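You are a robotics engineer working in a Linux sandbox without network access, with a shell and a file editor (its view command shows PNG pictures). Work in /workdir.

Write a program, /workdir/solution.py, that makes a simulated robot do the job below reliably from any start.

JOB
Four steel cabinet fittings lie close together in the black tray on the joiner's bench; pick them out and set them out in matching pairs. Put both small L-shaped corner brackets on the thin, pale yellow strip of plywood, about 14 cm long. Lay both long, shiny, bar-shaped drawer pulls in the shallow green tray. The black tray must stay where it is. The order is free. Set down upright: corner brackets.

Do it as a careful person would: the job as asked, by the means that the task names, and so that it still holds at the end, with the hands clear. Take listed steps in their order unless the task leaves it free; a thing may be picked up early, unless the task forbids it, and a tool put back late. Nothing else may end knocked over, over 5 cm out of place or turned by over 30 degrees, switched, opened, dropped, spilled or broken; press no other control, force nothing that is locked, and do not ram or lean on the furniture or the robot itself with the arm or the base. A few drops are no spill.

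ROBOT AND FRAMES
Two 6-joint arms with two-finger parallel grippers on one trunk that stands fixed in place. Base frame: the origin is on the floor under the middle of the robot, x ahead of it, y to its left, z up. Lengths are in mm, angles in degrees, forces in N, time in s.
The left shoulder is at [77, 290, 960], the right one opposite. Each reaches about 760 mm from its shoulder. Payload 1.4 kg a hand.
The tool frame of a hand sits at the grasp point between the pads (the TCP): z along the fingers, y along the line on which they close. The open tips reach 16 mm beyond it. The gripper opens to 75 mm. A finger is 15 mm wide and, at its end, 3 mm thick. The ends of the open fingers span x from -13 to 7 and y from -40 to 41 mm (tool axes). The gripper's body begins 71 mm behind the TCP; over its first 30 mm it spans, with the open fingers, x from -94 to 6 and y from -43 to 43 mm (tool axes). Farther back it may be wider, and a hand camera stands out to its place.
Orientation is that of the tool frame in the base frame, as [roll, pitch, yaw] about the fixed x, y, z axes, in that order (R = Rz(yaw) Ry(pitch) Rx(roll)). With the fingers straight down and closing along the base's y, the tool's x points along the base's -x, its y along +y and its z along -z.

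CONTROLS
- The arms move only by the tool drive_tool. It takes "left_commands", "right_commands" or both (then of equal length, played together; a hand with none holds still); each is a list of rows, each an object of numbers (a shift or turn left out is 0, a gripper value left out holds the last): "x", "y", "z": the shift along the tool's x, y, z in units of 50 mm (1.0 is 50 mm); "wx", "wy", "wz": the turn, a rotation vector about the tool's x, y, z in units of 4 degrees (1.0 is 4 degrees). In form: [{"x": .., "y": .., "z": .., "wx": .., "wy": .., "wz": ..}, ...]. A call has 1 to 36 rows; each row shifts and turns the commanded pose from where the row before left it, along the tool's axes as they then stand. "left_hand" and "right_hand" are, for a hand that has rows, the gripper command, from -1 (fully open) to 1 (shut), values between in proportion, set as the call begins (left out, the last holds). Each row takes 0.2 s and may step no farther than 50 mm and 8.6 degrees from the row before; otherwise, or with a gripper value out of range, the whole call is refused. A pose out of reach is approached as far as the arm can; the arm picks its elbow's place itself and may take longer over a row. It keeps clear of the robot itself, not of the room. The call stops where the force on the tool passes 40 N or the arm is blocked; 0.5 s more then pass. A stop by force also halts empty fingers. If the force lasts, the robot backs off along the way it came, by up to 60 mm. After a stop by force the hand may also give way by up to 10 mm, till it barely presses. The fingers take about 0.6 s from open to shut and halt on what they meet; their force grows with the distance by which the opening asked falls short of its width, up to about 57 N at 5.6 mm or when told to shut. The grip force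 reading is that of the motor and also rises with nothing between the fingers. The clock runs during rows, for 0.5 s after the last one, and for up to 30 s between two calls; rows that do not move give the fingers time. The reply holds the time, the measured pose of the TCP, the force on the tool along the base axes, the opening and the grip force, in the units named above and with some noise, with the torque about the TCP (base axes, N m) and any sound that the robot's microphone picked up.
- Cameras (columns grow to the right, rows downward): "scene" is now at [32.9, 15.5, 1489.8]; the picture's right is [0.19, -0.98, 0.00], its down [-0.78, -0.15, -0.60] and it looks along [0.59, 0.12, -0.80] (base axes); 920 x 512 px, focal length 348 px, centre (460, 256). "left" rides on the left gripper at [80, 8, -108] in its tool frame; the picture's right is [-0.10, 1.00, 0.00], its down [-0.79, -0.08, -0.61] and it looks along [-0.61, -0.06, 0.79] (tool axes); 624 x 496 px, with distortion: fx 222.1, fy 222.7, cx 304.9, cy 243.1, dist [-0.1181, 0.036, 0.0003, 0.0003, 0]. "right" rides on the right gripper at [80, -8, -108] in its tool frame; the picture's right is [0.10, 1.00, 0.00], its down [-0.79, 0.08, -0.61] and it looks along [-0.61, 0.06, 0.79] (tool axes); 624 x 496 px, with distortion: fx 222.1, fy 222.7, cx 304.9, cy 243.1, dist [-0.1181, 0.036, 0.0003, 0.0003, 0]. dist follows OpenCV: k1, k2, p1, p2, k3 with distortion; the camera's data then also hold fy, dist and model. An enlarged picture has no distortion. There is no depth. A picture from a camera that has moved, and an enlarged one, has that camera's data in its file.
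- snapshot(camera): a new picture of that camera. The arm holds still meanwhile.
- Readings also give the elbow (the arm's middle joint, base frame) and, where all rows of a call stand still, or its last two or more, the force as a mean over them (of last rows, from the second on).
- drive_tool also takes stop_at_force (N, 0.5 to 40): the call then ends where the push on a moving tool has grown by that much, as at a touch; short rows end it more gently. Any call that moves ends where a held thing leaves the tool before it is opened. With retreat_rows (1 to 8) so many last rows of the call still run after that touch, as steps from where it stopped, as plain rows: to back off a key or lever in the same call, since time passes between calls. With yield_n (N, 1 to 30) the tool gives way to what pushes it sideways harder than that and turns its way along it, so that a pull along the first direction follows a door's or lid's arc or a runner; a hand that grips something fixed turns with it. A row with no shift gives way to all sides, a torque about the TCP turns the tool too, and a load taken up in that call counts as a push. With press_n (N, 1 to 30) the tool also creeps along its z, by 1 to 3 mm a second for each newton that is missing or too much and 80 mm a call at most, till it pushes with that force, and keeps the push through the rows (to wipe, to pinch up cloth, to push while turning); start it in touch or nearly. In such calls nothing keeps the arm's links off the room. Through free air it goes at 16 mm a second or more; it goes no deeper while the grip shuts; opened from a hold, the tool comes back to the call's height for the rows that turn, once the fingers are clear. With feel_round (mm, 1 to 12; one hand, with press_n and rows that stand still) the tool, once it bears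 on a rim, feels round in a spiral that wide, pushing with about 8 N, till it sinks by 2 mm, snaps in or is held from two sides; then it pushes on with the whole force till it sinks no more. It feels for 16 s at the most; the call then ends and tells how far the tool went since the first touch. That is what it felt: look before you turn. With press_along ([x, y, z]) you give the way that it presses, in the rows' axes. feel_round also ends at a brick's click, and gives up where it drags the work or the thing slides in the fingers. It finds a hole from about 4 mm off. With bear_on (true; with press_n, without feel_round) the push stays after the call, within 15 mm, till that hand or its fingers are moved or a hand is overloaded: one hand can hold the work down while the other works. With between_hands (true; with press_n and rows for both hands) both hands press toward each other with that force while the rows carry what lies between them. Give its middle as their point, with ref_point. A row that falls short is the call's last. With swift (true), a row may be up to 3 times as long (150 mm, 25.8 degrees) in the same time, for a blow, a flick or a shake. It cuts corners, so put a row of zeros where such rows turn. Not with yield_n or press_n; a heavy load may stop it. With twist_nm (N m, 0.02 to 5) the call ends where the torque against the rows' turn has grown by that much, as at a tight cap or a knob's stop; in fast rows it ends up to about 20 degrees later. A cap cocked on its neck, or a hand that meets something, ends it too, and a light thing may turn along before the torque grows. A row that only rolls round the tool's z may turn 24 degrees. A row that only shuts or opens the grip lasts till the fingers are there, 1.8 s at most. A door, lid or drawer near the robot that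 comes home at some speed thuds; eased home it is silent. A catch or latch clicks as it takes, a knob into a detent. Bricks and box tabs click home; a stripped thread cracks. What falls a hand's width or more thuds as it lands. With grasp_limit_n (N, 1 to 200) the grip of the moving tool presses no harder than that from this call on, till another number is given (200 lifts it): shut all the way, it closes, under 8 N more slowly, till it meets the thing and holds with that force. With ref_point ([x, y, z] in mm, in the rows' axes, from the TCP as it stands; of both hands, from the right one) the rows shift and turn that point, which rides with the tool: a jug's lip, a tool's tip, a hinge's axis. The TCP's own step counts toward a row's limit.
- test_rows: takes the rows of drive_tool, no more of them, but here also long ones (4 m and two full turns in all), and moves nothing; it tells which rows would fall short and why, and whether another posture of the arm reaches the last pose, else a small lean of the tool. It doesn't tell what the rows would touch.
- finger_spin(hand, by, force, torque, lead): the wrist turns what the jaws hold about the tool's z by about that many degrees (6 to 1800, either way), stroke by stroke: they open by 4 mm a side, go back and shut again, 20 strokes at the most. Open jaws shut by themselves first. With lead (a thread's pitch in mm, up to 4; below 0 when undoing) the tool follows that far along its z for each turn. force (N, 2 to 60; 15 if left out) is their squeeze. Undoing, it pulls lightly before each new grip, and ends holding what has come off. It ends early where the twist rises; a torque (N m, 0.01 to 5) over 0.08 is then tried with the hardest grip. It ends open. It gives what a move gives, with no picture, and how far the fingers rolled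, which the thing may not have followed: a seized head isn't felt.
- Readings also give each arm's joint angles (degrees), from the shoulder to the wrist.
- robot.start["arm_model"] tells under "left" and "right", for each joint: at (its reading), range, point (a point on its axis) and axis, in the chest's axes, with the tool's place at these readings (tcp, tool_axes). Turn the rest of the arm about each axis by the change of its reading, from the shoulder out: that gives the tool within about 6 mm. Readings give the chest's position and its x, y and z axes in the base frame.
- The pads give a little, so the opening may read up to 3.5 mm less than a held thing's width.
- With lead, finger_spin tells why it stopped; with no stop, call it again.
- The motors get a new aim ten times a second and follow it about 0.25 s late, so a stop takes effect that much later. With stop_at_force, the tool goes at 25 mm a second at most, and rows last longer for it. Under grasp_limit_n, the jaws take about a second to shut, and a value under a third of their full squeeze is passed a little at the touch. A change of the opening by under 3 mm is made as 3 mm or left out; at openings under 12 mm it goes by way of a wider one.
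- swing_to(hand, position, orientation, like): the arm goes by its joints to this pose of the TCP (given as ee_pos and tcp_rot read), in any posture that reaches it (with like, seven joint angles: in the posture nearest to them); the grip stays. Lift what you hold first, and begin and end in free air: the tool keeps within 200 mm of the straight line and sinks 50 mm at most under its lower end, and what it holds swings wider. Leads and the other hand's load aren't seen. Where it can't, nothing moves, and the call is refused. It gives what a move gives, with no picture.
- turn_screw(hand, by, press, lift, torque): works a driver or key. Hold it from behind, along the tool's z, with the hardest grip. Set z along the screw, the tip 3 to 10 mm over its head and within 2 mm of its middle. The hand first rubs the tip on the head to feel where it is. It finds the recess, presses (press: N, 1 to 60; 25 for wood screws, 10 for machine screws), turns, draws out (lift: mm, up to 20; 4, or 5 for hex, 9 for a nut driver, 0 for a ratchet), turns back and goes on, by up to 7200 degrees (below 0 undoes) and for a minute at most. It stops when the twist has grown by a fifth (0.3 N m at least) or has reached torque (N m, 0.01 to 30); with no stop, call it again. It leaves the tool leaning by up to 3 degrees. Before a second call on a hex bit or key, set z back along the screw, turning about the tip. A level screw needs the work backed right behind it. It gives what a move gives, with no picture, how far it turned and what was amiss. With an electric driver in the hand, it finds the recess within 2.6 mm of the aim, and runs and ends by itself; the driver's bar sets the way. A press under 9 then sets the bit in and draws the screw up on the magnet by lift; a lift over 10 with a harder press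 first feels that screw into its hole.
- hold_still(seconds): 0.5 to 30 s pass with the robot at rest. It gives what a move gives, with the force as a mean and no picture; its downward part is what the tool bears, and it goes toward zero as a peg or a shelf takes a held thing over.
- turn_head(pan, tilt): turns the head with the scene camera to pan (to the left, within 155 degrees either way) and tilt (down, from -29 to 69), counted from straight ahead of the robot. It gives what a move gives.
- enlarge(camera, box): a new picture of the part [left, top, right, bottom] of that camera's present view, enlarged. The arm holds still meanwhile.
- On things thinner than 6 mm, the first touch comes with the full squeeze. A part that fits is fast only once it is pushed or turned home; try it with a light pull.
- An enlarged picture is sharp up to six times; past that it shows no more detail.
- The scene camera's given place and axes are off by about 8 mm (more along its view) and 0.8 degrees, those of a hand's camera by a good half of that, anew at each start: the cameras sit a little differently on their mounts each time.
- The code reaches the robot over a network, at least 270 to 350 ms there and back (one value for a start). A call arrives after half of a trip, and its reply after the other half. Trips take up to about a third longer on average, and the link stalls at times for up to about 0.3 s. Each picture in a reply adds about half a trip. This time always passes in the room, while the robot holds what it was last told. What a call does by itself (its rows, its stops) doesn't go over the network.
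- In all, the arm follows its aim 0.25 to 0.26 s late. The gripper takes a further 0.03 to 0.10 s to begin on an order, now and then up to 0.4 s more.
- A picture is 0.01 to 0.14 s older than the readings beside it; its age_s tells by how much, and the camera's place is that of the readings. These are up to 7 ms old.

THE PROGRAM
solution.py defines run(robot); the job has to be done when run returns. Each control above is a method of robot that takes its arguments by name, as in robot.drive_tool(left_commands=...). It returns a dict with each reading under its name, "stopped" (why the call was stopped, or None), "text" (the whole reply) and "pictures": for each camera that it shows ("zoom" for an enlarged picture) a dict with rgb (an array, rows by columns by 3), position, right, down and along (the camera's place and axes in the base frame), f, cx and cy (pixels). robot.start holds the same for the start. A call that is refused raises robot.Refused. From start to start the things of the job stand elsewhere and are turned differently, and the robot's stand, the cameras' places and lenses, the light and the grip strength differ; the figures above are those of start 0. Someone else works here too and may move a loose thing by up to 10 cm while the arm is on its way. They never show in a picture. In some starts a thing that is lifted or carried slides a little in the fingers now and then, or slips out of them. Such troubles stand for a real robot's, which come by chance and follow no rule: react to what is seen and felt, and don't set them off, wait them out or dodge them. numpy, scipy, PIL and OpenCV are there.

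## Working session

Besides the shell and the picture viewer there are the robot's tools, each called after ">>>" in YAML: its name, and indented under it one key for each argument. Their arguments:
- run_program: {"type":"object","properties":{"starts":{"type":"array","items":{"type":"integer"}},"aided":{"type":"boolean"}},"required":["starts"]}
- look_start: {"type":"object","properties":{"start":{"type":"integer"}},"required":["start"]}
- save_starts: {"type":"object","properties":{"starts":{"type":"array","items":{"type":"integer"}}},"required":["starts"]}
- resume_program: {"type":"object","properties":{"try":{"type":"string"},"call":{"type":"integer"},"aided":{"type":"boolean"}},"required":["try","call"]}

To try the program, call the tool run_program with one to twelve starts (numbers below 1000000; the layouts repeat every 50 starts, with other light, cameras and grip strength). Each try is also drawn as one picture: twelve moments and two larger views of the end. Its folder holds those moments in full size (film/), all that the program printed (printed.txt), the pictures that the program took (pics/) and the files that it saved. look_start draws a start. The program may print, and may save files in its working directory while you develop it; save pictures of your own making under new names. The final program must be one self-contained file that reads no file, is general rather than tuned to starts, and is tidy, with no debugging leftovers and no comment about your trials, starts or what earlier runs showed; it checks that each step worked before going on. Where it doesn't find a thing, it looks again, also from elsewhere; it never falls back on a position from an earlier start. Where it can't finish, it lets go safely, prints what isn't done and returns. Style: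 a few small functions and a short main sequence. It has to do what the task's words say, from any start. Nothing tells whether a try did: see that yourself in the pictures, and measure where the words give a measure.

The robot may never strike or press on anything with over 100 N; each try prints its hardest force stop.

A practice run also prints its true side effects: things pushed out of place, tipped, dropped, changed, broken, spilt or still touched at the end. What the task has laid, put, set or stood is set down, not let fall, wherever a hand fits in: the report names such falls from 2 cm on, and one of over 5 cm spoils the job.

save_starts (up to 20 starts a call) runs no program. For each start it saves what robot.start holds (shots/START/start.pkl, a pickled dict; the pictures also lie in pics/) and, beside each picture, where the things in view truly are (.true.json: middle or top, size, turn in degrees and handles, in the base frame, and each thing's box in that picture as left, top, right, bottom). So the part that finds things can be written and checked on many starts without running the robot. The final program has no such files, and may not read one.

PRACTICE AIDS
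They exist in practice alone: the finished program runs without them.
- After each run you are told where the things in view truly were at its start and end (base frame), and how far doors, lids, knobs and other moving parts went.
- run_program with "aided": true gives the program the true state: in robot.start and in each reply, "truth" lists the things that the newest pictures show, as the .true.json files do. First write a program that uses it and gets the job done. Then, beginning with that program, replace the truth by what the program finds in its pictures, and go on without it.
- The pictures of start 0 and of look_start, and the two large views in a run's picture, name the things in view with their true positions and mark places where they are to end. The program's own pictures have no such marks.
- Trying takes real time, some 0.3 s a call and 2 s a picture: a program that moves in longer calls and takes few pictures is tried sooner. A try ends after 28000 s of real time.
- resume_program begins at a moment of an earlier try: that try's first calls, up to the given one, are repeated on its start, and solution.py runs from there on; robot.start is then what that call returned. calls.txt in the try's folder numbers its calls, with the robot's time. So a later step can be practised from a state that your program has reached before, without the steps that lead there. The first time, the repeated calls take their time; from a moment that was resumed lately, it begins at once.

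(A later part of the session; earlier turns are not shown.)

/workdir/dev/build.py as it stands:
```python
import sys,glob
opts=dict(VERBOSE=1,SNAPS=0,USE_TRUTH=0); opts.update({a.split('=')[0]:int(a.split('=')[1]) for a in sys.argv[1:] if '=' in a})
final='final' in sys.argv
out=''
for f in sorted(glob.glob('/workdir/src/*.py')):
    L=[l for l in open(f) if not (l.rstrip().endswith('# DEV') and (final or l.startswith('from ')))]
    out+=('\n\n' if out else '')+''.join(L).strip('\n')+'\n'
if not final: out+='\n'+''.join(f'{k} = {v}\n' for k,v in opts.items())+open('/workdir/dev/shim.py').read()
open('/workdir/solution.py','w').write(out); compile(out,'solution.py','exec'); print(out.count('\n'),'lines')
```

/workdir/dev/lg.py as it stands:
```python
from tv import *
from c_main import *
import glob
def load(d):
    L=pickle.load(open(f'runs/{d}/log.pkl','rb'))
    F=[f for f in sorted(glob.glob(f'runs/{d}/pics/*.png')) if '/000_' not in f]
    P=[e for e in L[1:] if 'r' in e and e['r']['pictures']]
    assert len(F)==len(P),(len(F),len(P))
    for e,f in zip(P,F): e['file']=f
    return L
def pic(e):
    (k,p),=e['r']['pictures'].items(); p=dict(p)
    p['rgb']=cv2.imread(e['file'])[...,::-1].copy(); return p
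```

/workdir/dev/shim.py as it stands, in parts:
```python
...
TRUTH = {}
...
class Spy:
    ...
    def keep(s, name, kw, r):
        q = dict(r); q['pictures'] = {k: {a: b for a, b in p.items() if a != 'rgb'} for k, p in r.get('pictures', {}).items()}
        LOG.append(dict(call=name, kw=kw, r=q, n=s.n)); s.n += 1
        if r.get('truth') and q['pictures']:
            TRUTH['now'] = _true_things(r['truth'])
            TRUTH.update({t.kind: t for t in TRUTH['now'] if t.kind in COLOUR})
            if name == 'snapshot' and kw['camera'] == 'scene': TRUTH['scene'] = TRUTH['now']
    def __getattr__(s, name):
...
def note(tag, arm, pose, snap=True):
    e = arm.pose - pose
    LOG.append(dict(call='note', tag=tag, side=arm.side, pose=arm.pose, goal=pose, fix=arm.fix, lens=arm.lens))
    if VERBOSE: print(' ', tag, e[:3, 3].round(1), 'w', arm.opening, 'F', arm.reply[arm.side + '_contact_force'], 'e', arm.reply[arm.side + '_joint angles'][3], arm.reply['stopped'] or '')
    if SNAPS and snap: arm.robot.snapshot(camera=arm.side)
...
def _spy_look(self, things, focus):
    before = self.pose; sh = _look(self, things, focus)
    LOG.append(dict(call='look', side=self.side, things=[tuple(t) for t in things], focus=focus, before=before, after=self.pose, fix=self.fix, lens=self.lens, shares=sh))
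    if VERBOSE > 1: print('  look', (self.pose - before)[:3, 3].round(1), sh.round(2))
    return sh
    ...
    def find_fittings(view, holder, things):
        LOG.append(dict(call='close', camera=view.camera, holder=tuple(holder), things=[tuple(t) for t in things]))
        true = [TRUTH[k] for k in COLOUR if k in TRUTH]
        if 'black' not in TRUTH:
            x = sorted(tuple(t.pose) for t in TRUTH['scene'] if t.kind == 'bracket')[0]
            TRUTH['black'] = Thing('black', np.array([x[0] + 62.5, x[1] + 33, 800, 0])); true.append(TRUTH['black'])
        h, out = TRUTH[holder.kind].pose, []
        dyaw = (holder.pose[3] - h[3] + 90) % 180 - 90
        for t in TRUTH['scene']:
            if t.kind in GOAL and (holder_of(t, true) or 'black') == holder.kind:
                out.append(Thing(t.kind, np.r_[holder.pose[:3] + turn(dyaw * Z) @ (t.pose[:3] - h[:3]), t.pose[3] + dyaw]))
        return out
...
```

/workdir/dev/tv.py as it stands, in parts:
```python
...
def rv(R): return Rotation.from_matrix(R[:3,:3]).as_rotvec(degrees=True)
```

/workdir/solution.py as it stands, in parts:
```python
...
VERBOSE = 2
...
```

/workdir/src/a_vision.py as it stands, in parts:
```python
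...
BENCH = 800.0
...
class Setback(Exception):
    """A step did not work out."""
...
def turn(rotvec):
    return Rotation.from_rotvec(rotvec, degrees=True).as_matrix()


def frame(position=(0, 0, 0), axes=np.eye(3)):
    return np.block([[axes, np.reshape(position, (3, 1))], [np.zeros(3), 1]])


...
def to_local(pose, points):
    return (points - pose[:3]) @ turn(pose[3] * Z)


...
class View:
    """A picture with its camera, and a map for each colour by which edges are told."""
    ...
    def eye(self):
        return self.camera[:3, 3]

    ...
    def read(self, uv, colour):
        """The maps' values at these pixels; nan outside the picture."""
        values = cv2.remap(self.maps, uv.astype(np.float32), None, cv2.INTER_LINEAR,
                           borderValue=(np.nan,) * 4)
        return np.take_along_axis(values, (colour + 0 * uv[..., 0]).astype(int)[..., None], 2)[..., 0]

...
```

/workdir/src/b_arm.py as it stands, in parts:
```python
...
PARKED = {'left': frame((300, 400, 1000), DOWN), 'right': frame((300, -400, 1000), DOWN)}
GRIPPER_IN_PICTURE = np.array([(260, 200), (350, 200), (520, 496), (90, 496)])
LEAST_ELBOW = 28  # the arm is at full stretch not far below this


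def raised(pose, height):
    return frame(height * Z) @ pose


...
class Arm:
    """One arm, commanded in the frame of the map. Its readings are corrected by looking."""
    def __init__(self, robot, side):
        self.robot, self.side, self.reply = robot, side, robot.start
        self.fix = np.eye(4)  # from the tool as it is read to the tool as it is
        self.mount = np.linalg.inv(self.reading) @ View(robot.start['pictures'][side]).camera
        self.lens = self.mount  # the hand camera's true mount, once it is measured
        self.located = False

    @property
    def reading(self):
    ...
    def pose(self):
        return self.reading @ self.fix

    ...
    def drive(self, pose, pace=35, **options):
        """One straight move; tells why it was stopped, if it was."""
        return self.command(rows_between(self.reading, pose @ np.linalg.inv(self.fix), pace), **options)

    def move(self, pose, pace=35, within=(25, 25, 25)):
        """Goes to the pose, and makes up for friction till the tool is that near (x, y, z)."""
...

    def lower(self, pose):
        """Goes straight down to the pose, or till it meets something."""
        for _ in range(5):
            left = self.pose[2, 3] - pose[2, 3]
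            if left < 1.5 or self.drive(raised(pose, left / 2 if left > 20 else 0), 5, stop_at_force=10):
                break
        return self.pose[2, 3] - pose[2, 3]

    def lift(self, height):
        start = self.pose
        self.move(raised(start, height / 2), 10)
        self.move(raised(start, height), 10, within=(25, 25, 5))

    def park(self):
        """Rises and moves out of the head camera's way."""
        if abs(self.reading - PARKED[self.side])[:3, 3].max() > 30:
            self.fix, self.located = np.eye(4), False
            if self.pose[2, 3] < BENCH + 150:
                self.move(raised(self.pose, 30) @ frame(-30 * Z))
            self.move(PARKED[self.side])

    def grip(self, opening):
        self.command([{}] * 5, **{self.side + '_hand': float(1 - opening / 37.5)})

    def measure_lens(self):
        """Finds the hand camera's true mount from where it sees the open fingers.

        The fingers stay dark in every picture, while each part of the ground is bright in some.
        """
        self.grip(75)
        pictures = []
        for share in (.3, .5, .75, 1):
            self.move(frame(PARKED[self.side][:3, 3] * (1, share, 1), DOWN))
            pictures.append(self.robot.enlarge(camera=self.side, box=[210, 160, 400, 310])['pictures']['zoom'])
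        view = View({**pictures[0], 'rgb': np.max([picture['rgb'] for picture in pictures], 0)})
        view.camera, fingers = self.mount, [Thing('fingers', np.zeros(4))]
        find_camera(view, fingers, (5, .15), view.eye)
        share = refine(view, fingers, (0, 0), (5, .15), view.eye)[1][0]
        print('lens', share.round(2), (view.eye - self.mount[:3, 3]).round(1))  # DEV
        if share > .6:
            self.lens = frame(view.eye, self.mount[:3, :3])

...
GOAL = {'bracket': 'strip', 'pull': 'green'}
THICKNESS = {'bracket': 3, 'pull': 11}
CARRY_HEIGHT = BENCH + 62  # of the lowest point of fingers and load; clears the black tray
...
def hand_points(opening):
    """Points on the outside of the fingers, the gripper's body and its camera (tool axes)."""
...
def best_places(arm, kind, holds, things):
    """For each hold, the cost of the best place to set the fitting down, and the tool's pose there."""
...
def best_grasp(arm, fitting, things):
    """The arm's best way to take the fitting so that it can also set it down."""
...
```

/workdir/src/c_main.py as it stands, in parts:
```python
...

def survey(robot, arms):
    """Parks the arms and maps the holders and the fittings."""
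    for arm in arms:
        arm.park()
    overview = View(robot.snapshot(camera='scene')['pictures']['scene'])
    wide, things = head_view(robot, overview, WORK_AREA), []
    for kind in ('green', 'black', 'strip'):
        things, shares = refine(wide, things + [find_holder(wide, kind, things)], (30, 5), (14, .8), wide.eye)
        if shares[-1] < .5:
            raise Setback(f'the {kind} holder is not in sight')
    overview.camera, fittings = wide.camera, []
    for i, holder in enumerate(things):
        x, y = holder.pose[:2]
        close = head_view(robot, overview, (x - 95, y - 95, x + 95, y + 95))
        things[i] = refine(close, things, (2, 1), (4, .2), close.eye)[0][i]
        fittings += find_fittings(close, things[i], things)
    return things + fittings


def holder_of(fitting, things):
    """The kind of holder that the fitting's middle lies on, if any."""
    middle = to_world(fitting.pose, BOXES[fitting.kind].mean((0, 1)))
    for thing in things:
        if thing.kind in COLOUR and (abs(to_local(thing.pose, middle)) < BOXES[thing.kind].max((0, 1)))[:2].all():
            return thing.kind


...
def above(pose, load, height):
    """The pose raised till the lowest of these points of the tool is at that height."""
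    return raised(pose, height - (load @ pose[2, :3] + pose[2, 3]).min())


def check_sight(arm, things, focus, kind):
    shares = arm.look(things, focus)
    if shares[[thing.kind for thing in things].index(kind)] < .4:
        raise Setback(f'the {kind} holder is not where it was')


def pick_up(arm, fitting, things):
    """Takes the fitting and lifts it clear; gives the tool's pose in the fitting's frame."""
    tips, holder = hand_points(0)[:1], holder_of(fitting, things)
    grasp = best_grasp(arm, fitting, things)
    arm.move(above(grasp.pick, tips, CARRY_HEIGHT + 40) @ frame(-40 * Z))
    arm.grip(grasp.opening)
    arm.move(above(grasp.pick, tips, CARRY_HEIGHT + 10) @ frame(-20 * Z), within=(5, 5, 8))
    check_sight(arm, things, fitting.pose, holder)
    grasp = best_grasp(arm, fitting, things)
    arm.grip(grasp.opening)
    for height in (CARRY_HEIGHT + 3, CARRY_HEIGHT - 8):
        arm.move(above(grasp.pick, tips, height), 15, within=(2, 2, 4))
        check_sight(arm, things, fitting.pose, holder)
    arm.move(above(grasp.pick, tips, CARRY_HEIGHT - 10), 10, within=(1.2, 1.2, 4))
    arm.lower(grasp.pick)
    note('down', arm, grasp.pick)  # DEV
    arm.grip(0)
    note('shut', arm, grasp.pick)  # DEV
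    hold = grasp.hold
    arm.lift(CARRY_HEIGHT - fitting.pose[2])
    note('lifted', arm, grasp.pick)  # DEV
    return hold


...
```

```bash
cd /workdir; cat > dev/lag2.py <<'E'
from lg import *
def fk(model,q):
    at,axis,point=(np.delete(model[k],2,0) for k in ('at','axis','point'))
    A=np.eye(3); o=np.zeros(3); J=[]
    for j in range(6):
        a,p=A@axis[j],A@point[j]+o; S=turn(a*(q[j]-at[j])); A,o=S@A,S@(o-p)+p; J.append((a,p))
    t=A@model['tcp']+o
    return frame(t+[0,0,960],A@np.transpose(model['tool_axes'])),np.array([np.r_[np.cross(a,t-p)*np.pi/180,a] for a,p in J]).T
def series(d,s):
    L=load(d); r0=L[0]['r']; M=r0['arm_model'][s]
    P=lambda r: frame(r[s+'_ee_pos'],Rotation.from_euler('xyz',r[s+'_tcp_rot'],degrees=True).as_matrix())
    C=P(r0); out=[]; qp=np.delete(r0[s+'_joint angles'],2); lp=np.zeros(6)
    for e in L:
        if e['call']=='drive_tool' and s+'_commands' in e['kw']:
            r=e['r']
            for w in e['kw'][s+'_commands']:
                C=C@frame([w.get(k,0)*50 for k in 'xyz'],turn([w.get(k,0)*4 for k in('wx','wy','wz')]))
            q=np.delete(r[s+'_joint angles'],2); T=P(r); J=fk(M,q)[1]
            lag=np.linalg.solve(J,np.r_[(C-T)[:3,3],rv(C@np.linalg.inv(T))])
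            out.append((e['n'],q-qp,lag,lp,np.linalg.solve(J@np.eye(6),np.zeros(6)),J.T@np.r_[r[s+'_contact_force'],np.array(r[s+'_wrist_torque'])*1000*np.pi/180]/(np.pi/180)/1000,r['stopped'])); qp=q; lp=lag
    return out
if __name__=='__main__':
    np.set_printoptions(precision=1,formatter={'float':lambda x:'%5.1f'%x})
    for n,dq,lag,lp,_,tau,st in series(sys.argv[1],sys.argv[2])[int(sys.argv[3]):int(sys.argv[4])]: print(n,'dq',dq,'lag',lag,'tau',tau[:4],'S' if st else '')
E
python3 dev/lag2.py 009_start10 left 4 50
```

```text
9 dq [-19.4   2.4  -2.7  -0.1  -0.8 -19.6] lag [ -0.3   0.5  -0.9   0.3  -0.4  -0.5] tau [  0.2   0.4   1.2   0.7] 
71 dq [ 56.0  30.8 -32.4 -20.1  15.4  53.2] lag [  0.2   0.3  -0.7   0.3   0.0   0.1] tau [ -0.2   1.7   3.3   2.6] 
72 dq [  0.0   0.1  -0.1   0.1   0.1   0.0] lag [  0.2   0.2  -0.5   0.2  -0.1   0.1] tau [ -0.3   0.5   1.5   1.3] 
73 dq [ -0.1   2.3   6.9  -9.6   0.0   0.0] lag [  0.1   0.2   0.3   0.0  -0.2  -0.1] tau [  0.0  -0.9  -0.4   0.1] 
75 dq [  0.0   0.0   0.0   0.0   0.0   0.0] lag [  0.1   0.2   0.4  -0.1  -0.2  -0.1] tau [ -0.1  -0.3   0.1   0.3] 
76 dq [ -1.6   4.6  -0.9  -0.5  -0.8  -1.7] lag [ -0.1   0.3  -0.1  -0.2  -0.6  -0.4] tau [  0.4   0.3   1.1   1.0] 
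77 dq [ -0.1   0.1  -0.3  -0.5  -0.3  -0.3] lag [ -0.1   0.3  -0.5   0.4  -0.7  -0.3] tau [  0.1  -0.0   0.1   0.2] 
79 dq [ -0.1   0.5   0.9  -1.2  -0.3  -0.1] lag [ -0.1   0.0   0.4  -0.3  -0.7  -0.3] tau [  0.4  -0.2   0.5   0.6] 
81 dq [  0.0   0.0   0.6  -0.7   0.0   0.1] lag [ -0.1  -0.1   0.9  -0.6  -0.5   0.0] tau [ -0.0  -0.6  -0.6  -0.2] 
82 dq [  0.2   0.8   4.1  -5.0   0.2   0.4] lag [ -0.1   0.4   0.4  -0.2  -0.5  -0.0] tau [ -0.1  -0.7  -0.3   0.1] 
83 dq [ -0.1   1.2   1.2  -1.8   0.0   0.0] lag [ -0.1   0.3   0.0  -0.2  -0.5  -0.1] tau [  0.1   0.1   0.8   0.7] 
84 dq [  0.0   1.0   0.5  -2.1   0.0   0.0] lag [ -0.1   0.3   0.4  -0.4  -0.5  -0.2] tau [  0.2  -0.1   0.1   0.1] 
85 dq [  0.0  -0.1   0.6  -0.5   0.0   0.0] lag [ -0.1   0.4   0.3   0.1  -0.5  -0.3] tau [  0.0  -2.1  -1.8  -0.7] 
87 dq [ -0.1   0.0  -0.1  -0.1  -0.1   0.0] lag [ -0.0   0.2   0.5  -0.1  -0.4  -0.3] tau [  0.5  -0.5  -0.3  -0.0] 
89 dq [  0.1   0.0  -1.9   4.8   0.0   0.0] lag [ -0.1  -1.8  -0.8   0.6  -0.4  -0.3] tau [  0.3   1.8   1.0  -0.0] 
90 dq [ -0.2  -3.4  -6.0   6.6  -0.1  -0.2] lag [ -0.0  -1.5  -0.7   0.3  -0.3  -0.2] tau [  0.1   1.0   0.4  -0.1] 
92 dq [-21.3  -3.9   4.5  -4.3  -8.5 -21.8] lag [ -0.2  -0.2  -0.9  -0.3  -0.8  -0.3] tau [ -0.1   0.8   1.1   0.7] 
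94 dq [  0.1   1.4   3.4  -5.8   0.0  -0.4] lag [  0.0   0.5  -0.2  -0.5  -0.5  -0.3] tau [ -0.0  -0.5  -0.5  -0.2] 
95 dq [  0.0   0.7   1.2  -0.6   0.1  -0.1] lag [  0.1   0.6  -0.6  -0.1  -0.3  -0.3] tau [  0.1  -0.4  -0.1   0.1] 
97 dq [  0.6   0.0   1.3  -1.6   1.4   0.0] lag [  0.3   0.3  -0.5  -0.1   0.1   0.2] tau [ -0.1   0.1  -0.0  -0.0] 
98 dq [  0.2   1.0   1.2  -2.4   0.4   0.4] lag [  0.2   0.2   0.4  -1.0  -0.1   0.1] tau [ -0.3  -0.3  -0.3  -0.1] 
99 dq [  0.0   1.4   2.2  -3.6   0.0   0.0] lag [  0.1   0.2   0.5  -1.1  -0.2   0.1] tau [  0.1  -1.1  -0.8  -0.2] 
101 dq [  0.0   0.0   0.1  -0.1   0.0   0.0] lag [  0.2   0.2   0.5  -1.0  -0.1   0.1] tau [ -0.1  -0.7  -0.7  -0.2] 
103 dq [  0.0  -1.2  -1.5   3.5   0.0   0.0] lag [  0.2  -1.1  -0.7   0.6  -0.1   0.1] tau [ -0.4   1.7   2.2   1.2] 
104 dq [  0.0  -2.7  -5.5   7.2   0.0   0.0] lag [  0.2  -1.0  -0.9   0.8  -0.2   0.1] tau [  0.5   1.0   0.7   0.2] 
105 dq [  0.4  -4.9  -5.4  10.2   0.0   0.4] lag [  0.2  -0.5  -1.3   0.9  -0.0   0.2] tau [ -0.3   1.0   0.6   0.0] 
106 dq [-33.5 -29.3  23.6  28.7  -7.2 -29.3] lag [ -0.3  -0.0  -0.3   0.5  -0.6  -0.4] tau [  0.1  -0.1  -0.4  -0.4] 
151 dq [ 51.4  29.1 -29.7 -17.5  11.5  50.4] lag [ -0.2   0.8  -1.5   0.8  -0.3  -0.1] tau [ -0.2   0.9   1.7   1.3] 
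152 dq [  0.0   0.0   0.0   0.0   0.0   0.0] lag [ -0.2   0.8  -1.5   0.8  -0.3  -0.1] tau [  0.1   0.6   1.5   1.3] 
153 dq [ -0.6   3.0   6.0  -9.0   0.0  -0.4] lag [ -0.3   0.4  -0.1  -0.2  -0.2  -0.4] tau [  0.4  -1.2  -1.3  -0.6] 
155 dq [  0.0   0.0   0.1   0.0   0.0   0.0] lag [ -0.2   0.5  -0.2  -0.1  -0.2  -0.4] tau [  0.1  -0.9  -0.6  -0.1] 
156 dq [ -2.0   5.5  -1.6  -1.0  -0.3  -2.3] lag [ -0.2   0.3  -0.7   0.1  -0.7  -0.4] tau [  0.3   0.5   1.5   1.3] 
157 dq [  0.0  -0.1  -0.1  -0.1  -0.5   0.0] lag [ -0.1  -0.0  -0.7   0.3  -0.8  -0.3] tau [  0.1   0.3   0.4   0.2] 
159 dq [  0.1   0.0   1.3  -1.9   0.0   0.0] lag [ -0.0  -0.0  -0.2   0.1  -0.8  -0.2] tau [ -0.1  -1.2  -1.8  -1.2] 
160 dq [  0.1   0.0   0.6  -0.4   0.0   0.1] lag [ -0.1  -0.0  -0.2   0.4  -0.8  -0.1] tau [ -0.1  -0.7  -0.9  -0.5] 
162 dq [  0.0   0.0   0.7  -0.5  -0.4   0.0] lag [  0.1  -0.1  -0.1   0.3  -0.5  -0.1] tau [  0.1  -0.5  -0.9  -0.7] 
163 dq [  0.2   1.0   2.5  -3.8   0.1   0.1] lag [  0.1  -0.0   0.9  -0.6  -0.3  -0.2] tau [ -0.3  -0.7  -0.5  -0.1] 
164 dq [ -0.1   0.5   2.5  -3.1   0.0   0.0] lag [  0.2   0.2   0.3  -0.1  -0.1  -0.2] tau [  0.3  -0.9  -0.6  -0.1] 
165 dq [  0.2   1.2   1.1  -1.7   0.4   0.0] lag [  0.1   0.3   0.3  -0.6  -0.4  -0.3] tau [ -0.2  -1.1  -1.0  -0.4] 
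167 dq [  0.0   0.0   0.0  -0.1   0.0  -0.2] lag [  0.1   0.4   0.2  -0.4  -0.4  -0.1] tau [ -0.2  -1.4  -0.9  -0.2] 
169 dq [  0.0  -0.2  -1.8   4.1  -0.1   0.0] lag [  0.1  -1.5  -1.1   0.7  -0.3  -0.1] tau [ -0.3   1.5   0.8  -0.1] 
170 dq [  0.0  -2.7  -6.8   7.7   0.0  -0.1] lag [  0.2  -1.8  -0.3   0.1  -0.2  -0.1] tau [ -0.2   0.8   0.2  -0.3] 
172 dq [-12.4   2.6  -7.9   1.1  -4.7 -14.2] lag [ -0.1   0.4  -1.2   0.5  -0.7  -0.3] tau [  0.1   1.4   2.1   1.5] 
173 dq [ -0.1   1.8  -0.7   0.1  -0.1  -0.1] lag [ -0.2   0.4  -1.0   0.5  -0.6  -0.5] tau [  0.3   1.5   3.5   3.0] 
175 dq [ -0.1   0.3   4.9  -5.2   0.0  -0.6] lag [ -0.1   0.2  -0.2  -0.1  -0.5  -0.4] tau [ -0.0  -0.7  -0.9  -0.6] 
177 dq [ -0.1   0.0   1.9  -2.0   0.0   0.0] lag [ -0.2   0.5  -0.8   0.4  -0.6  -0.3] tau [  0.5  -0.5  -0.5  -0.3] 
```

```bash
cd /workdir; python3 - <<'E'
s=open('src/b_arm.py').read()
a=s.index("    def lower(self"); b=s.index("    def park(self")
s=s[:a]+'''    def lower(self, pose):
        """Goes straight down to the pose, or till it bears on something; gives the height left."""
        for _ in range(8):
            before, left = self.pose, (self.pose - pose)[2, 3]
            goal = raised(pose, max(left - 16, 0)) if left > 7 else raised(before, -left - 1)
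            stopped = self.drive(goal, 6, stop_at_force=18)
            push = self.reply[self.side + '_contact_force'][2]
            if push > 5 and (stopped or (before - self.pose)[2, 3] < min(left / 2, 5)):
                self.drive(raised(self.pose, min(2 * (push - 3), 15)), 8)
                break
            if (self.pose - pose)[2, 3] < 1.5:
                break
        return (self.pose - pose)[2, 3]

    def lift(self, height):
        """Rises straight up. It first takes up the joints' play, which would swing the tool back."""
        start = self.pose
        pivot = self.reply['chest position'] + self.robot.start['arm_model'][self.side]['point'][1] + 60 * Z
        axis = np.cross(start[:3, 3] - pivot, Z)
        self.drive(frame(pivot, turn(PLAY * axis / np.linalg.norm(axis))) @ frame(-pivot) @ start, 12)
        for share in (.2, .5):
            self.move(raised(start, height * share), 8)
        self.move(raised(start, height), 10, within=(25, 25, 6))

'''+s[b:]
s=s.replace("self.reply['chest position'] + self.robot.start['arm_model'][self.side]['point'][1] + 60 * Z","60 * Z + self.reply['chest position'] + self.robot.start['arm_model'][self.side]['point'][1]")
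s=s.replace("LEAST_ELBOW = 28  # the arm is at full stretch not far below this\n","LEAST_ELBOW = 28  # the arm is at full stretch not far below this\nPLAY = 2.0  # how far the arm trails its command when it turns from sinking to rising\n")
s=s.replace("for share in (.3, .5, .75, 1):","for share in (.35, .65, 1):")
s=s.replace("        self.located = False\n","        self.located = False\n        self.load = None  # the kind of fitting held, and the tool's pose in its frame\n")
open('src/b_arm.py','w').write(s)
s=open('src/c_main.py').read()
a=s.index("def pick_up")
s=s[:a]+'''def check_grip(arm):
    kind = arm.load[0]
    if not THICKNESS[kind] * .4 < arm.opening < THICKNESS[kind] + 2.5:
        raise Setback(f'the {kind} is not in the grip ({arm.opening} mm)')


def pick_up(arm, fitting, things):
    """Takes the fitting and lifts it clear."""
    tips, holder = hand_points(0)[:1], holder_of(fitting, things) or 'black'
    grasp = best_grasp(arm, fitting, things)
    if grasp.cost == np.inf:
        raise Setback(f'the {fitting.kind} is out of reach')
    arm.move(above(grasp.pick, tips, CARRY_HEIGHT + 40) @ frame(-40 * Z))
    arm.move(above(grasp.pick, tips, CARRY_HEIGHT + 15) @ frame(-10 * Z), within=(6, 6, 10))
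    check_sight(arm, things, fitting.pose, holder)
    grasp = min(best_grasp(arm, fitting, things), grasp._replace(cost=99), key=lambda grasp: grasp.cost)
    arm.grip(grasp.opening)
    arm.move(above(grasp.pick, tips, CARRY_HEIGHT), 15, within=(3, 3, 6))
    check_sight(arm, things, fitting.pose, holder)
    arm.move(above(grasp.pick, tips, CARRY_HEIGHT - 8), 10, within=(2, 2, 6))
    left = arm.lower(grasp.pick)
    note('down', arm, grasp.pick, False)  # DEV
    if left > 7:
        arm.lift(30)
        raise Setback(f'the fingers met something above the {fitting.kind}')
    arm.grip(0)
    slip = to_local(fitting.pose, arm.pose[:3, 3]) - to_local(fitting.pose, grasp.pick[:3, 3])
    arm.load = fitting.kind, frame(slip * (1, 0, 1)) @ grasp.hold
    note('shut', arm, grasp.pick, False)  # DEV
    check_grip(arm)
    arm.lift(CARRY_HEIGHT - fitting.pose[2])
    note('lifted', arm, grasp.pick)  # DEV
    check_grip(arm)


def set_down(arm, things):
    kind, hold = arm.load
    for height, within in ((CARRY_HEIGHT + 5, (8, 8, 10)), (BENCH + 45, (3, 3, 6))):
        _, (pose,) = best_places(arm, kind, hold[None], things)
        rest = (pose @ np.linalg.inv(hold))[:3, 3]
        arm.move(raised(pose, height - rest[2]), 25, within)
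        check_grip(arm)
        check_sight(arm, things, rest, GOAL[kind])
    arm.move(raised(pose, 30), 10, within=(2, 2, 6))
    arm.lower(raised(pose, -1))
    note('placed', arm, pose, False)  # DEV
    arm.grip(THICKNESS[kind] + 11)
    arm.load = None
    note('opened', arm, pose, False)  # DEV
    arm.lift(CARRY_HEIGHT - rest[2])


def run(robot):
    arms = [Arm(robot, side) for side in PARKED]
    robot.turn_head(pan=0, tilt=54)
    arms[0].grip(0); print('empty', arms[0].opening)  # DEV
    for arm in arms:
        arm.measure_lens()
    overview = robot.snapshot(camera='scene')['pictures']['scene']
    for _ in range(8):
        try:
            things = survey(robot, arms, View(overview))
            todo = [t for t in things if t.kind in GOAL and holder_of(t, things) != GOAL[t.kind]]
            arm = next((arm for arm in arms if arm.load), None)
            if not arm:
                if not todo:
                    return
                arm, fitting = min(product(arms, todo), key=lambda job: best_grasp(*job, things).cost)
                print(arm.side, fitting.kind, fitting.pose.round())  # DEV
                pick_up(arm, fitting, things)
                things = [t for t in things if t is not fitting]
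            set_down(arm, things)
        except Setback as setback:
            print(setback)
            for arm in arms:
                if arm.load and not THICKNESS[arm.load[0]] * .4 < arm.opening < THICKNESS[arm.load[0]] + 2.5:
                    arm.grip(arm.opening + 14)
                    arm.load = None
'''
s=s.replace("def survey(robot, arms):","def survey(robot, arms, overview):").replace("    overview = View(robot.snapshot(camera='scene')['pictures']['scene'])\n    wide","    wide")
open('src/c_main.py','w').write(s)
s=open('dev/shim.py').read()
s=s.replace("if name == 'snapshot' and kw['camera'] == 'scene': TRUTH['scene'] = TRUTH['now']","if name == 'enlarge' and kw['camera'] == 'scene' and kw['box'][2] - kw['box'][0] > 250: TRUTH['scene'] = TRUTH['now']")
s=s.replace("""    if VERBOSE: print(' ', tag""","""    if VERBOSE > 1: print(' ', tag""").replace("if VERBOSE > 1: print('  look'","if VERBOSE > 2: print('  look'")
s=s.replace("(holder_of(t, true) or 'black') == holder.kind","t.pose[2] < 850 and t.pose[2] > 780 and (holder_of(t, true) or 'black') == holder.kind")
open('dev/shim.py','w').write(s)
E
python3 dev/build.py VERBOSE=1 SNAPS=1 USE_TRUTH=1; python3 -c "
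import pickle
L=pickle.load(open('runs/009_start10/log.pkl','rb'))
print([e['kw']['box'] for e in L if e['call']=='enlarge'][8:12], L[0]['r']['arm_model']['left']['point'][1])"
```

```text
784 lines
[[234, 147, 686, 387], [317, 195, 429, 285], [389, 213, 500, 310], [500, 211, 620, 308]] [78.0, 291.3, 0.0]
```

>>> run_program:
  starts: [0,3,5,8,17,26,29,36]
  aided: true

```text
start 0: the program ran to its end; ended at 278 s after 170 calls; force stops 0; side effects: none; picture: runs/010_start0/film.png
truly, at the start (base frame, mm): corner bracket middle [546.0, 7.0, 824.0], turned 0.0 degrees; plywood shim middle [570.0, -186.0, 804.0], turned 133.0 degrees; corner bracket middle [606.0, 7.0, 824.0], turned 0.0 degrees; steel drawer pull middle [580.0, 40.0, 809.0], turned 0.0 degrees; kit tray top [590.0, 170.0, 804.0], turned 0.0 degrees; steel drawer pull middle [585.0, 74.0, 809.0], turned 0.0 degrees; kit tray middle [590.0, 170.0, 815.0], turned 0.0 degrees; screw tray middle [590.0, 40.0, 822.0], turned 0.0 degrees; ash caul middle [660.0, 300.0, 817.0], turned -5.0 degrees
truly, at the end (base frame, mm): corner bracket middle [558.0, -158.0, 828.0], turned -43.0 degrees; plywood shim middle [571.0, -186.0, 804.0], turned 133.0 degrees; corner bracket middle [597.0, -208.0, 828.0], turned -46.0 degrees; steel drawer pull middle [590.0, 157.0, 809.0], turned 0.0 degrees; kit tray top [590.0, 169.0, 804.0], turned 0.0 degrees; steel drawer pull middle [590.0, 198.0, 809.0], turned 0.0 degrees; kit tray middle [590.0, 169.0, 815.0], turned 0.0 degrees; ash caul middle [660.0, 300.0, 817.0], turned -5.0 degrees
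empty 0.0
lens 0.83 [ 6.9 -2.9 -3.1]
lens 0.9 [-0.4 -1.  -3.2]
left pull [597.  61. 804.   1.]
right bracket [541.   9. 804. -89.]
left pull [593.  32. 804.  -0.]
right bracket [600.  11. 804. -90.]
cpu 46 s

start 3: the program ran to its end; ended at 296 s after 174 calls; force stops 0; side effects: none; picture: runs/010_start3/film.png
truly, at the start (base frame, mm): corner bracket middle [496.0, 7.0, 824.0], turned 0.0 degrees; plywood shim middle [446.0, -83.0, 804.0], turned -176.0 degrees; corner bracket middle [556.0, 7.0, 824.0], turned 0.0 degrees; steel drawer pull middle [530.0, 40.0, 809.0], turned 0.0 degrees; kit tray top [499.0, 173.0, 804.0], turned -177.0 degrees; steel drawer pull middle [535.0, 74.0, 809.0], turned 0.0 degrees; kit tray middle [499.0, 173.0, 815.0], turned -177.0 degrees; screw tray middle [540.0, 40.0, 822.0], turned 0.0 degrees; ash caul middle [610.0, 300.0, 817.0], turned -5.0 degrees
truly, at the end (base frame, mm): corner bracket middle [415.0, -87.0, 828.0], turned 3.0 degrees; plywood shim middle [446.0, -83.0, 804.0], turned -176.0 degrees; corner bracket middle [483.0, -85.0, 828.0], turned 4.0 degrees; steel drawer pull middle [500.0, 199.0, 809.0], turned 3.0 degrees; kit tray top [499.0, 173.0, 804.0], turned -177.0 degrees; steel drawer pull middle [501.0, 156.0, 809.0], turned 3.0 degrees; kit tray middle [499.0, 173.0, 815.0], turned -177.0 degrees; ash caul middle [610.0, 300.0, 817.0], turned -5.0 degrees; mitred rail middle [654.0, -563.0, 822.0], turned 33.0 degrees; bed slat middle [694.0, 470.0, 848.0], turned -4.0 degrees; bed slat middle [705.0, 420.0, 820.0], turned -4.0 degrees
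empty 0.0
lens 0.89 [ 0.4  0.8 -2.6]
lens 0.88 [ 6.1  0.2 -3.9]
right bracket [489.   6. 804. -90.]
left pull [541.  29. 804.  -0.]
left bracket [550.   5. 804. -89.]
left pull [553.  56. 804.  -0.]
cpu 45 s

start 5: the program ran to its end; ended at 326 s after 191 calls; force stops 0; side effects: bracket a tipped; picture: runs/010_start5/film.png
truly, at the start (base frame, mm): corner bracket middle [496.0, 7.0, 824.0], turned 0.0 degrees; plywood shim middle [483.0, -210.0, 804.0], turned 12.0 degrees; corner bracket middle [556.0, 7.0, 824.0], turned 0.0 degrees; steel drawer pull middle [530.0, 40.0, 809.0], turned 0.0 degrees; kit tray top [513.0, 181.0, 804.0], turned -179.0 degrees; steel drawer pull middle [535.0, 74.0, 809.0], turned 0.0 degrees; kit tray middle [513.0, 181.0, 815.0], turned -179.0 degrees; screw tray middle [540.0, 40.0, 822.0], turned 0.0 degrees; ash caul middle [610.0, 300.0, 817.0], turned -5.0 degrees
truly, at the end (base frame, mm): corner bracket middle [449.0, -215.0, 828.0], turned -168.0 degrees; plywood shim middle [483.0, -210.0, 804.0], turned 12.0 degrees; corner bracket middle [501.0, -269.0, 816.0], turned 170.0 degrees; steel drawer pull middle [513.0, 208.0, 809.0], turned 1.0 degrees; kit tray top [513.0, 181.0, 804.0], turned -179.0 degrees; steel drawer pull middle [536.0, 74.0, 809.0], turned 0.0 degrees; mitred rail middle [654.0, -563.0, 822.0], turned 33.0 degrees; walnut bead middle [770.0, -490.0, 809.0], turned -14.0 degrees; screw tray middle [541.0, 40.0, 822.0], turned 0.0 degrees; kit tray middle [513.0, 181.0, 815.0], turned -179.0 degrees; ash caul middle [610.0, 300.0, 817.0], turned -5.0 degrees; walnut bead middle [750.0, -578.0, 809.0], turned -16.0 degrees; walnut bead middle [810.0, -525.0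, 809.0], turned -15.0 degrees; walnut bead middle [790.0, -555.0, 809.0], turned -15.0 degrees; bed slat middle [694.0, 470.0, 848.0], turned -4.0 degrees; bed slat middle [705.0, 420.0, 820.0], turned -4.0 degrees
empty 0.0
lens 0.9 [-0.9 -0.7 -0.1]
lens 0.9 [ 0.6 -0.6  0.4]
right bracket [477.  -4. 804. -91.]
left pull [530.  17. 804.  -1.]
right bracket [541.  -6. 804. -90.]
right bracket [ 518. -284.  796.   79.]
the black holder is not where it was
right bracket [ 518. -284.  796.   79.]
the black holder is not where it was
right bracket [ 518. -284.  796.   79.]
the black holder is not where it was
right bracket [ 518. -284.  796.   79.]
the black holder is not where it was
right bracket [ 518. -284.  796.   79.]
the black holder is not where it was
cpu 62 s

start 8: the program ran to its end; ended at 294 s after 170 calls; force stops 0; side effects: none; picture: runs/010_start8/film.png
truly, at the start (base frame, mm): corner bracket middle [496.0, 57.0, 824.0], turned 0.0 degrees; plywood shim middle [509.0, -83.0, 804.0], turned 112.0 degrees; corner bracket middle [556.0, 57.0, 824.0], turned 0.0 degrees; steel drawer pull middle [530.0, 90.0, 809.0], turned 0.0 degrees; kit tray top [540.0, 220.0, 804.0], turned 0.0 degrees; steel drawer pull middle [535.0, 124.0, 809.0], turned 0.0 degrees; kit tray middle [540.0, 220.0, 815.0], turned 0.0 degrees; screw tray middle [540.0, 90.0, 822.0], turned 0.0 degrees; ash caul middle [610.0, 350.0, 817.0], turned -5.0 degrees
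truly, at the end (base frame, mm): corner bracket middle [497.0, -55.0, 828.0], turned -69.0 degrees; plywood shim middle [509.0, -83.0, 804.0], turned 112.0 degrees; corner bracket middle [520.0, -115.0, 828.0], turned 22.0 degrees; steel drawer pull middle [539.0, 204.0, 809.0], turned 0.0 degrees; kit tray top [540.0, 221.0, 804.0], turned 0.0 degrees; steel drawer pull middle [538.0, 246.0, 809.0], turned 0.0 degrees; kit tray middle [540.0, 221.0, 815.0], turned 0.0 degrees; ash caul middle [610.0, 350.0, 817.0], turned -5.0 degrees; mitred rail middle [654.0, -513.0, 822.0], turned 33.0 degrees; screw tray middle [541.0, 94.0, 822.0], turned 0.0 degrees; bed slat middle [694.0, 520.0, 848.0], turned -4.0 degrees; bed slat middle [705.0, 470.0, 820.0], turned -4.0 degrees
empty 0.0
lens 0.87 [ 4.7  0.5 -1.9]
lens 0.92 [ 11.9   2.  -10.8]
left pull [534. 107. 804.  -1.]
left bracket [537.  53. 804. -91.]
left pull [529.  75. 804.  -1.]
right bracket [479.  55. 804. -90.]
cpu 47 s

start 17: the program ran to its end; ended at 283 s after 168 calls; force stops 0; side effects: none; picture: runs/010_start17/film.png
truly, at the start (base frame, mm): corner bracket middle [546.0, 57.0, 824.0], turned 0.0 degrees; plywood shim middle [582.0, -107.0, 804.0], turned -29.0 degrees; corner bracket middle [606.0, 57.0, 824.0], turned 0.0 degrees; steel drawer pull middle [580.0, 90.0, 809.0], turned 0.0 degrees; kit tray top [590.0, 220.0, 804.0], turned 0.0 degrees; steel drawer pull middle [585.0, 124.0, 809.0], turned 0.0 degrees; kit tray middle [590.0, 220.0, 815.0], turned 0.0 degrees; screw tray middle [590.0, 90.0, 822.0], turned 0.0 degrees; ash caul middle [660.0, 350.0, 817.0], turned -5.0 degrees
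truly, at the end (base frame, mm): corner bracket middle [611.0, -127.0, 828.0], turned -30.0 degrees; plywood shim middle [582.0, -107.0, 804.0], turned -29.0 degrees; corner bracket middle [556.0, -94.0, 828.0], turned 64.0 degrees; steel drawer pull middle [592.0, 204.0, 809.0], turned 0.0 degrees; kit tray top [591.0, 220.0, 804.0], turned 0.0 degrees; steel drawer pull middle [593.0, 247.0, 809.0], turned 0.0 degrees; kit tray middle [591.0, 220.0, 815.0], turned 0.0 degrees; ash caul middle [660.0, 350.0, 817.0], turned -5.0 degrees; mitred rail middle [704.0, -513.0, 822.0], turned 33.0 degrees
empty 0.0
lens 0.78 [ 6.1  3.8 -6.9]
lens 0.73 [-0.3 -0.6  0.7]
left pull [587. 114. 804.   0.]
left bracket [590.  57. 804. -89.]
left pull [581.  78. 804.   0.]
right bracket [533.  54. 804. -90.]
cpu 47 s

start 26: the program ran to its end; ended at 241 s after 147 calls; force stops 0; side effects: none; picture: runs/010_start26/film.png
truly, at the start (base frame, mm): corner bracket middle [496.0, 7.0, 824.0], turned 0.0 degrees; plywood shim middle [616.0, -86.0, 804.0], turned 168.0 degrees; corner bracket middle [556.0, 7.0, 824.0], turned 0.0 degrees; steel drawer pull middle [530.0, 40.0, 809.0], turned 0.0 degrees; kit tray top [576.0, 176.0, 804.0], turned 179.0 degrees; steel drawer pull middle [535.0, 74.0, 809.0], turned 0.0 degrees; screw tray middle [540.0, 40.0, 822.0], turned 0.0 degrees; kit tray middle [576.0, 176.0, 815.0], turned 179.0 degrees; ash caul middle [610.0, 300.0, 817.0], turned -5.0 degrees
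truly, at the end (base frame, mm): corner bracket middle [589.0, -80.0, 828.0], turned -12.0 degrees; plywood shim middle [616.0, -86.0, 804.0], turned 168.0 degrees; corner bracket middle [558.0, 3.0, 824.0], turned 2.0 degrees; steel drawer pull middle [576.0, 159.0, 809.0], turned -1.0 degrees; kit tray top [576.0, 176.0, 804.0], turned 179.0 degrees; steel drawer pull middle [576.0, 202.0, 809.0], turned -1.0 degrees; ash caul middle [610.0, 300.0, 817.0], turned -5.0 degrees; kit tray middle [576.0, 176.0, 815.0], turned 179.0 degrees; mitred rail middle [654.0, -563.0, 822.0], turned 33.0 degrees; bed slat middle [694.0, 470.0, 848.0], turned -4.0 degrees; bed slat middle [705.0, 420.0, 820.0], turned -4.0 degrees
empty 0.0
lens 0.9 [ 0.6  2.7 -1.5]
lens 0.87 [-7.  -0.3  5.6]
left pull [548.  57. 804.  -0.]
right bracket [490.   1. 804. -90.]
left pull [543.  24. 804.  -1.]
left bracket [553.  -2. 804. -88.]
the bracket is out of reach
left bracket [553.  -3. 804. -88.]
the bracket is out of reach
left bracket [553.  -3. 804. -88.]
the bracket is out of reach
left bracket [553.  -2. 804. -88.]
the bracket is out of reach
left bracket [553.  -2. 804. -88.]
the bracket is out of reach
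cpu 55 s

start 29: the program ran to its end; ended at 290 s after 172 calls; force stops 0; side effects: none; picture: runs/010_start29/film.png
truly, at the start (base frame, mm): corner bracket middle [496.0, 7.0, 824.0], turned 0.0 degrees; plywood shim middle [422.0, -177.0, 804.0], turned -33.0 degrees; corner bracket middle [556.0, 7.0, 824.0], turned 0.0 degrees; steel drawer pull middle [530.0, 40.0, 809.0], turned 0.0 degrees; kit tray top [560.0, 173.0, 804.0], turned 174.0 degrees; steel drawer pull middle [535.0, 74.0, 809.0], turned 0.0 degrees; kit tray middle [560.0, 173.0, 815.0], turned 174.0 degrees; screw tray middle [540.0, 40.0, 822.0], turned 0.0 degrees; ash caul middle [610.0, 300.0, 817.0], turned -5.0 degrees
truly, at the end (base frame, mm): corner bracket middle [394.0, -162.0, 828.0], turned -33.0 degrees; plywood shim middle [422.0, -177.0, 804.0], turned -33.0 degrees; corner bracket middle [446.0, -193.0, 828.0], turned 57.0 degrees; steel drawer pull middle [562.0, 194.0, 809.0], turned -4.0 degrees; kit tray top [560.0, 168.0, 804.0], turned 175.0 degrees; steel drawer pull middle [560.0, 153.0, 809.0], turned -5.0 degrees; ash caul middle [610.0, 300.0, 817.0], turned -5.0 degrees; kit tray middle [560.0, 168.0, 815.0], turned 175.0 degrees; mitred rail middle [654.0, -563.0, 822.0], turned 33.0 degrees; bed slat middle [694.0, 470.0, 848.0], turned -4.0 degrees
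empty 0.0
lens 0.87 [-1.8 -3.9  8.4]
lens 0.86 [4.8 0.4 4.8]
right bracket [477.   3. 804. -90.]
left pull [530.  24. 804.  -0.]
left pull [535.  60. 804.   0.]
left bracket [536.   9. 804. -90.]
cpu 46 s

start 36: the program ran to its end; ended at 291 s after 174 calls; force stops 0; side effects: none; picture: runs/010_start36/film.png
truly, at the start (base frame, mm): corner bracket middle [546.0, -43.0, 824.0], turned 0.0 degrees; plywood shim middle [547.0, -231.0, 804.0], turned 178.0 degrees; corner bracket middle [606.0, -43.0, 824.0], turned 0.0 degrees; steel drawer pull middle [580.0, -10.0, 809.0], turned 0.0 degrees; kit tray top [696.0, 119.0, 804.0], turned 178.0 degrees; steel drawer pull middle [585.0, 24.0, 809.0], turned 0.0 degrees; screw tray middle [590.0, -10.0, 822.0], turned 0.0 degrees
truly, at the end (base frame, mm): corner bracket middle [514.0, -228.0, 828.0], turned -4.0 degrees; plywood shim middle [547.0, -231.0, 804.0], turned 178.0 degrees; corner bracket middle [579.0, -233.0, 828.0], turned -93.0 degrees; steel drawer pull middle [696.0, 145.0, 809.0], turned -1.0 degrees; kit tray top [696.0, 119.0, 804.0], turned 178.0 degrees; steel drawer pull middle [701.0, 103.0, 809.0], turned -1.0 degrees; ash caul middle [660.0, 250.0, 817.0], turned -5.0 degrees
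empty 0.0
lens 0.77 [ 1.6 -0.6  2.4]
lens 0.89 [-0.9  0.4  2.5]
right bracket [526. -33. 804. -90.]
left pull [578. -11. 804.   0.]
right bracket [588. -33. 804. -89.]
left pull [584.  24. 804.   0.]
cpu 44 s
```

```bash
cd /workdir; python3 dev/tr.py 010_start5 85 125 t | sed 's/gre[^ ]* //; s/ pul.*//' | cut -c1-190
```

```text
85 l 147.6 3 cmd [-14.8  -0.4  56.1] at [477.6, 194.1, 935.5] F [2.9, -0.2, -1.1] w 22.0   
86 l 150.2 9 cmd [-154.   205.4  107. ] at [298.5, 399.9, 1001.1] F [2.2, -0.6, 0.2] w 22.0   
87 /107_zoom.png bra449,-215,828/-168/0 bra558,7,824/0/0 str483,-210,804/12/0
88 /109_zoom.png bra449,-215,828/-168/0 bra558,7,824/0/0 str483,-210,804/12/0
89 /110_zoom.png bra449,-215,828/-168/0 bra558,7,824/0/0 str483,-210,804/12/0
90 /111_zoom.png bra449,-215,828/-168/0 bra558,7,824/0/0 str483,-210,804/12/0
91 r 160.5 15 cmd [-111.6  388.2   -9.4] at [533.3, -21.3, 953.8] F [2.1, 1.3, 0.4] w 14.0   
92 r 162.0 3 cmd [  8.4  18.4 -50.2] at [544.6, -0.6, 923.0] F [-13.1, -7.5, -3.1] w 14.0   
93 r 163.2 2 cmd [ -8.3  -5.6 -19.7] at [534.6, -6.2, 893.8] F [-6.9, -4.3, -0.7] w 14.0   
94 116_right.png bra449,-215,828/-168/0 bra558,7,824/0/0 str483,-210,804/12/0 bla541,41,822/0/0
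   look [ -6.2 -10.4   7.3] [ 2.4 -1.4 -2.2] [0.14 0.77 0.   0.   0.79 0.44 0.  ]
95 r 167.8 5 cmd [0. 0. 0.] at [534.7, -6.4, 893.8] F [-3.3, -1.4, 0.2] w 24.8 {'right_hand': 0.33}  
96 r 169.4 4 cmd [ 10.2  16.  -21.2] at [545.8, 8.7, 873.0] F [1.6, 0.6, 1.5] w 24.8   
97 120_right.png bra449,-215,828/-168/0 bra558,7,824/0/0 str483,-210,804/12/0 bla541,41,822/0/0
   look [-0.2  1.5  0.7] [-0.7 -0.7 -0.3] [0.15 0.73 0.   0.   0.68 0.3  0.  ]
98 r 172.8 3 cmd [ -1.4  -1.5 -10. ] at [541.0, 7.1, 857.4] F [-0.6, -0.1, 0.2] w 24.8   
99 r 174.0 2 cmd [3.4 0.1 5.6] at [544.6, 7.1, 864.0] F [-4.0, -1.8, -1.3] w 24.8   
100 r 175.8 4 cmd [  0.    0.2 -16. ] at [546.2, 8.7, 855.4] F [0.1, 0.2, 1.2] w 24.8 {'stop_at_force': 18}  
101 r 177.4 4 cmd [ -1.8  -1.5 -15.4] at [544.7, 7.8, 840.4] F [3.2, 1.5, 1.6] w 24.8 {'stop_at_force': 18}  
    down [0.2 0.6 0.4]
102 r 179.4 5 cmd [0. 0. 0.] at [543.9, 7.3, 838.0] F [-5.4, -2.3, 0.4] w 2.0 {'right_hand': 1.0}  
    shut [-0.5  0.1 -2. ]
103 r 180.9 3 cmd [ 5.3  3.2 19.4] at [544.7, 7.6, 841.9] F [-2.5, -2.2, -1.2] w 2.0   
104 r 182.1 2 cmd [-0.8 -0.3  7.7] at [544.7, 7.7, 845.5] F [6.2, 2.4, -1.4] w 2.0   
105 r 183.7 4 cmd [-0.7 -0.4 21.5] at [542.3, 6.2, 863.6] F [0.2, -0.3, -2.8] w 2.0   
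106 r 185.5 5 cmd [ 1.6  1.1 32.4] at [543.5, 7.8, 896.4] F [2.6, 0.4, -2.8] w 2.0   
    lifted [-0.9  0.6 56.5]
107 131_right.png bra449,-215,828/-168/0 bra559,6,886/0/16 str483,-210,804/12/0 bla541,40,822/0/0
108 r 193.9 35 cmd [-156.7   -5.   -17.3] at [537.2, -222.0, 914.2] F [-6.5, -1.0, -2.0] w 2.0   
109 r 195.2 2 cmd [ -3.8  -2.7 -14.2] at [534.2, -224.0, 901.6] F [-6.3, -2.5, -0.8] w 2.0   
110 135_right.png bra449,-215,828/-168/0 bra516,-217,882/-167/8 str483,-210,804/12/0 bla541,40,822/0/0
   look [  0.2 -12.7  -0.8] [ 1.6 -4.4 -1.6] [0.   0.   0.64 0.   0.   0.59]
111 r 198.7 35 cmd [ -9.9 -19.2 -22.1] at [531.9, -224.4, 899.5] F [-2.7, 0.1, -0.6] w 2.0   OOR
112 r 200.5 34 cmd [-11.1 -18.8 -20.4] at [520.8, -228.5, 884.2] F [-7.5, -1.2, -2.9] w 2.0   OOR
113 r 201.5 32 cmd [-11.4 -11.9  -5.4] at [521.3, -229.5, 884.4] F [-0.9, -0.3, -1.6] w 2.0   OOR
114 r 202.7 32 cmd [-12.3 -11.8  -5.8] at [522.0, -230.8, 883.8] F [-2.6, -0.3, -1.5] w 2.0   OOR
115 r 203.7 32 cmd [-13.4 -12.1  -5.3] at [522.4, -232.4, 883.8] F [1.7, 0.6, -1.3] w 2.0   OOR
116 r 204.7 32 cmd [-14.7 -12.1  -5.4] at [522.2, -233.7, 883.7] F [-0.2, 0.1, -1.1] w 2.0   OOR
117 143_right.png bra449,-215,828/-168/0 bra508,-219,862/165/10 str483,-210,804/12/0 bla541,40,822/0/0
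   look [-1.9 -3.8 -3.5] [ 1.9 -3.9  2.2] [0.   0.   0.76 0.   0.   0.54]
118 r 207.6 35 cmd [-11.6 -12.8  -9.5] at [522.0, -234.4, 883.9] F [-0.7, 0.1, -0.8] w 2.0   OOR
119 r 208.8 35 cmd [-12.1 -12.6  -9.8] at [521.7, -235.5, 884.1] F [-3.6, 0.0, -1.8] w 2.0   OOR
120 r 209.8 35 cmd [-12.8 -12.  -10.2] at [521.8, -237.0, 884.0] F [-2.3, 0.4, -1.2] w 2.0   OOR
121 r 210.9 35 cmd [-13.9 -11.8 -10.4] at [522.1, -237.6, 885.5] F [-1.7, -0.4, -1.5] w 2.0   OOR
122 r 211.9 35 cmd [-14.3 -11.9 -11.9] at [522.1, -238.8, 885.4] F [2.6, 1.6, -0.7] w 2.0   OOR
123 r 213.0 35 cmd [-15.2 -11.5 -12. ] at [522.0, -240.0, 885.4] F [6.5, 0.8, -0.2] w 2.0   OOR
124 r 214.0 35 cmd [-15.4 -11.2 -18.2] at [522.1, -241.0, 884.9] F [3.2, 1.7, 0.5] w 2.0 {'stop_at_force': 18}  OOR
125 r 215.1 35 cmd [-16.1 -11.1 -18.4] at [522.2, -241.4, 884.9] F [2.6, 0.9, -0.4] w 2.0 {'stop_at_force': 18}  OOR
```

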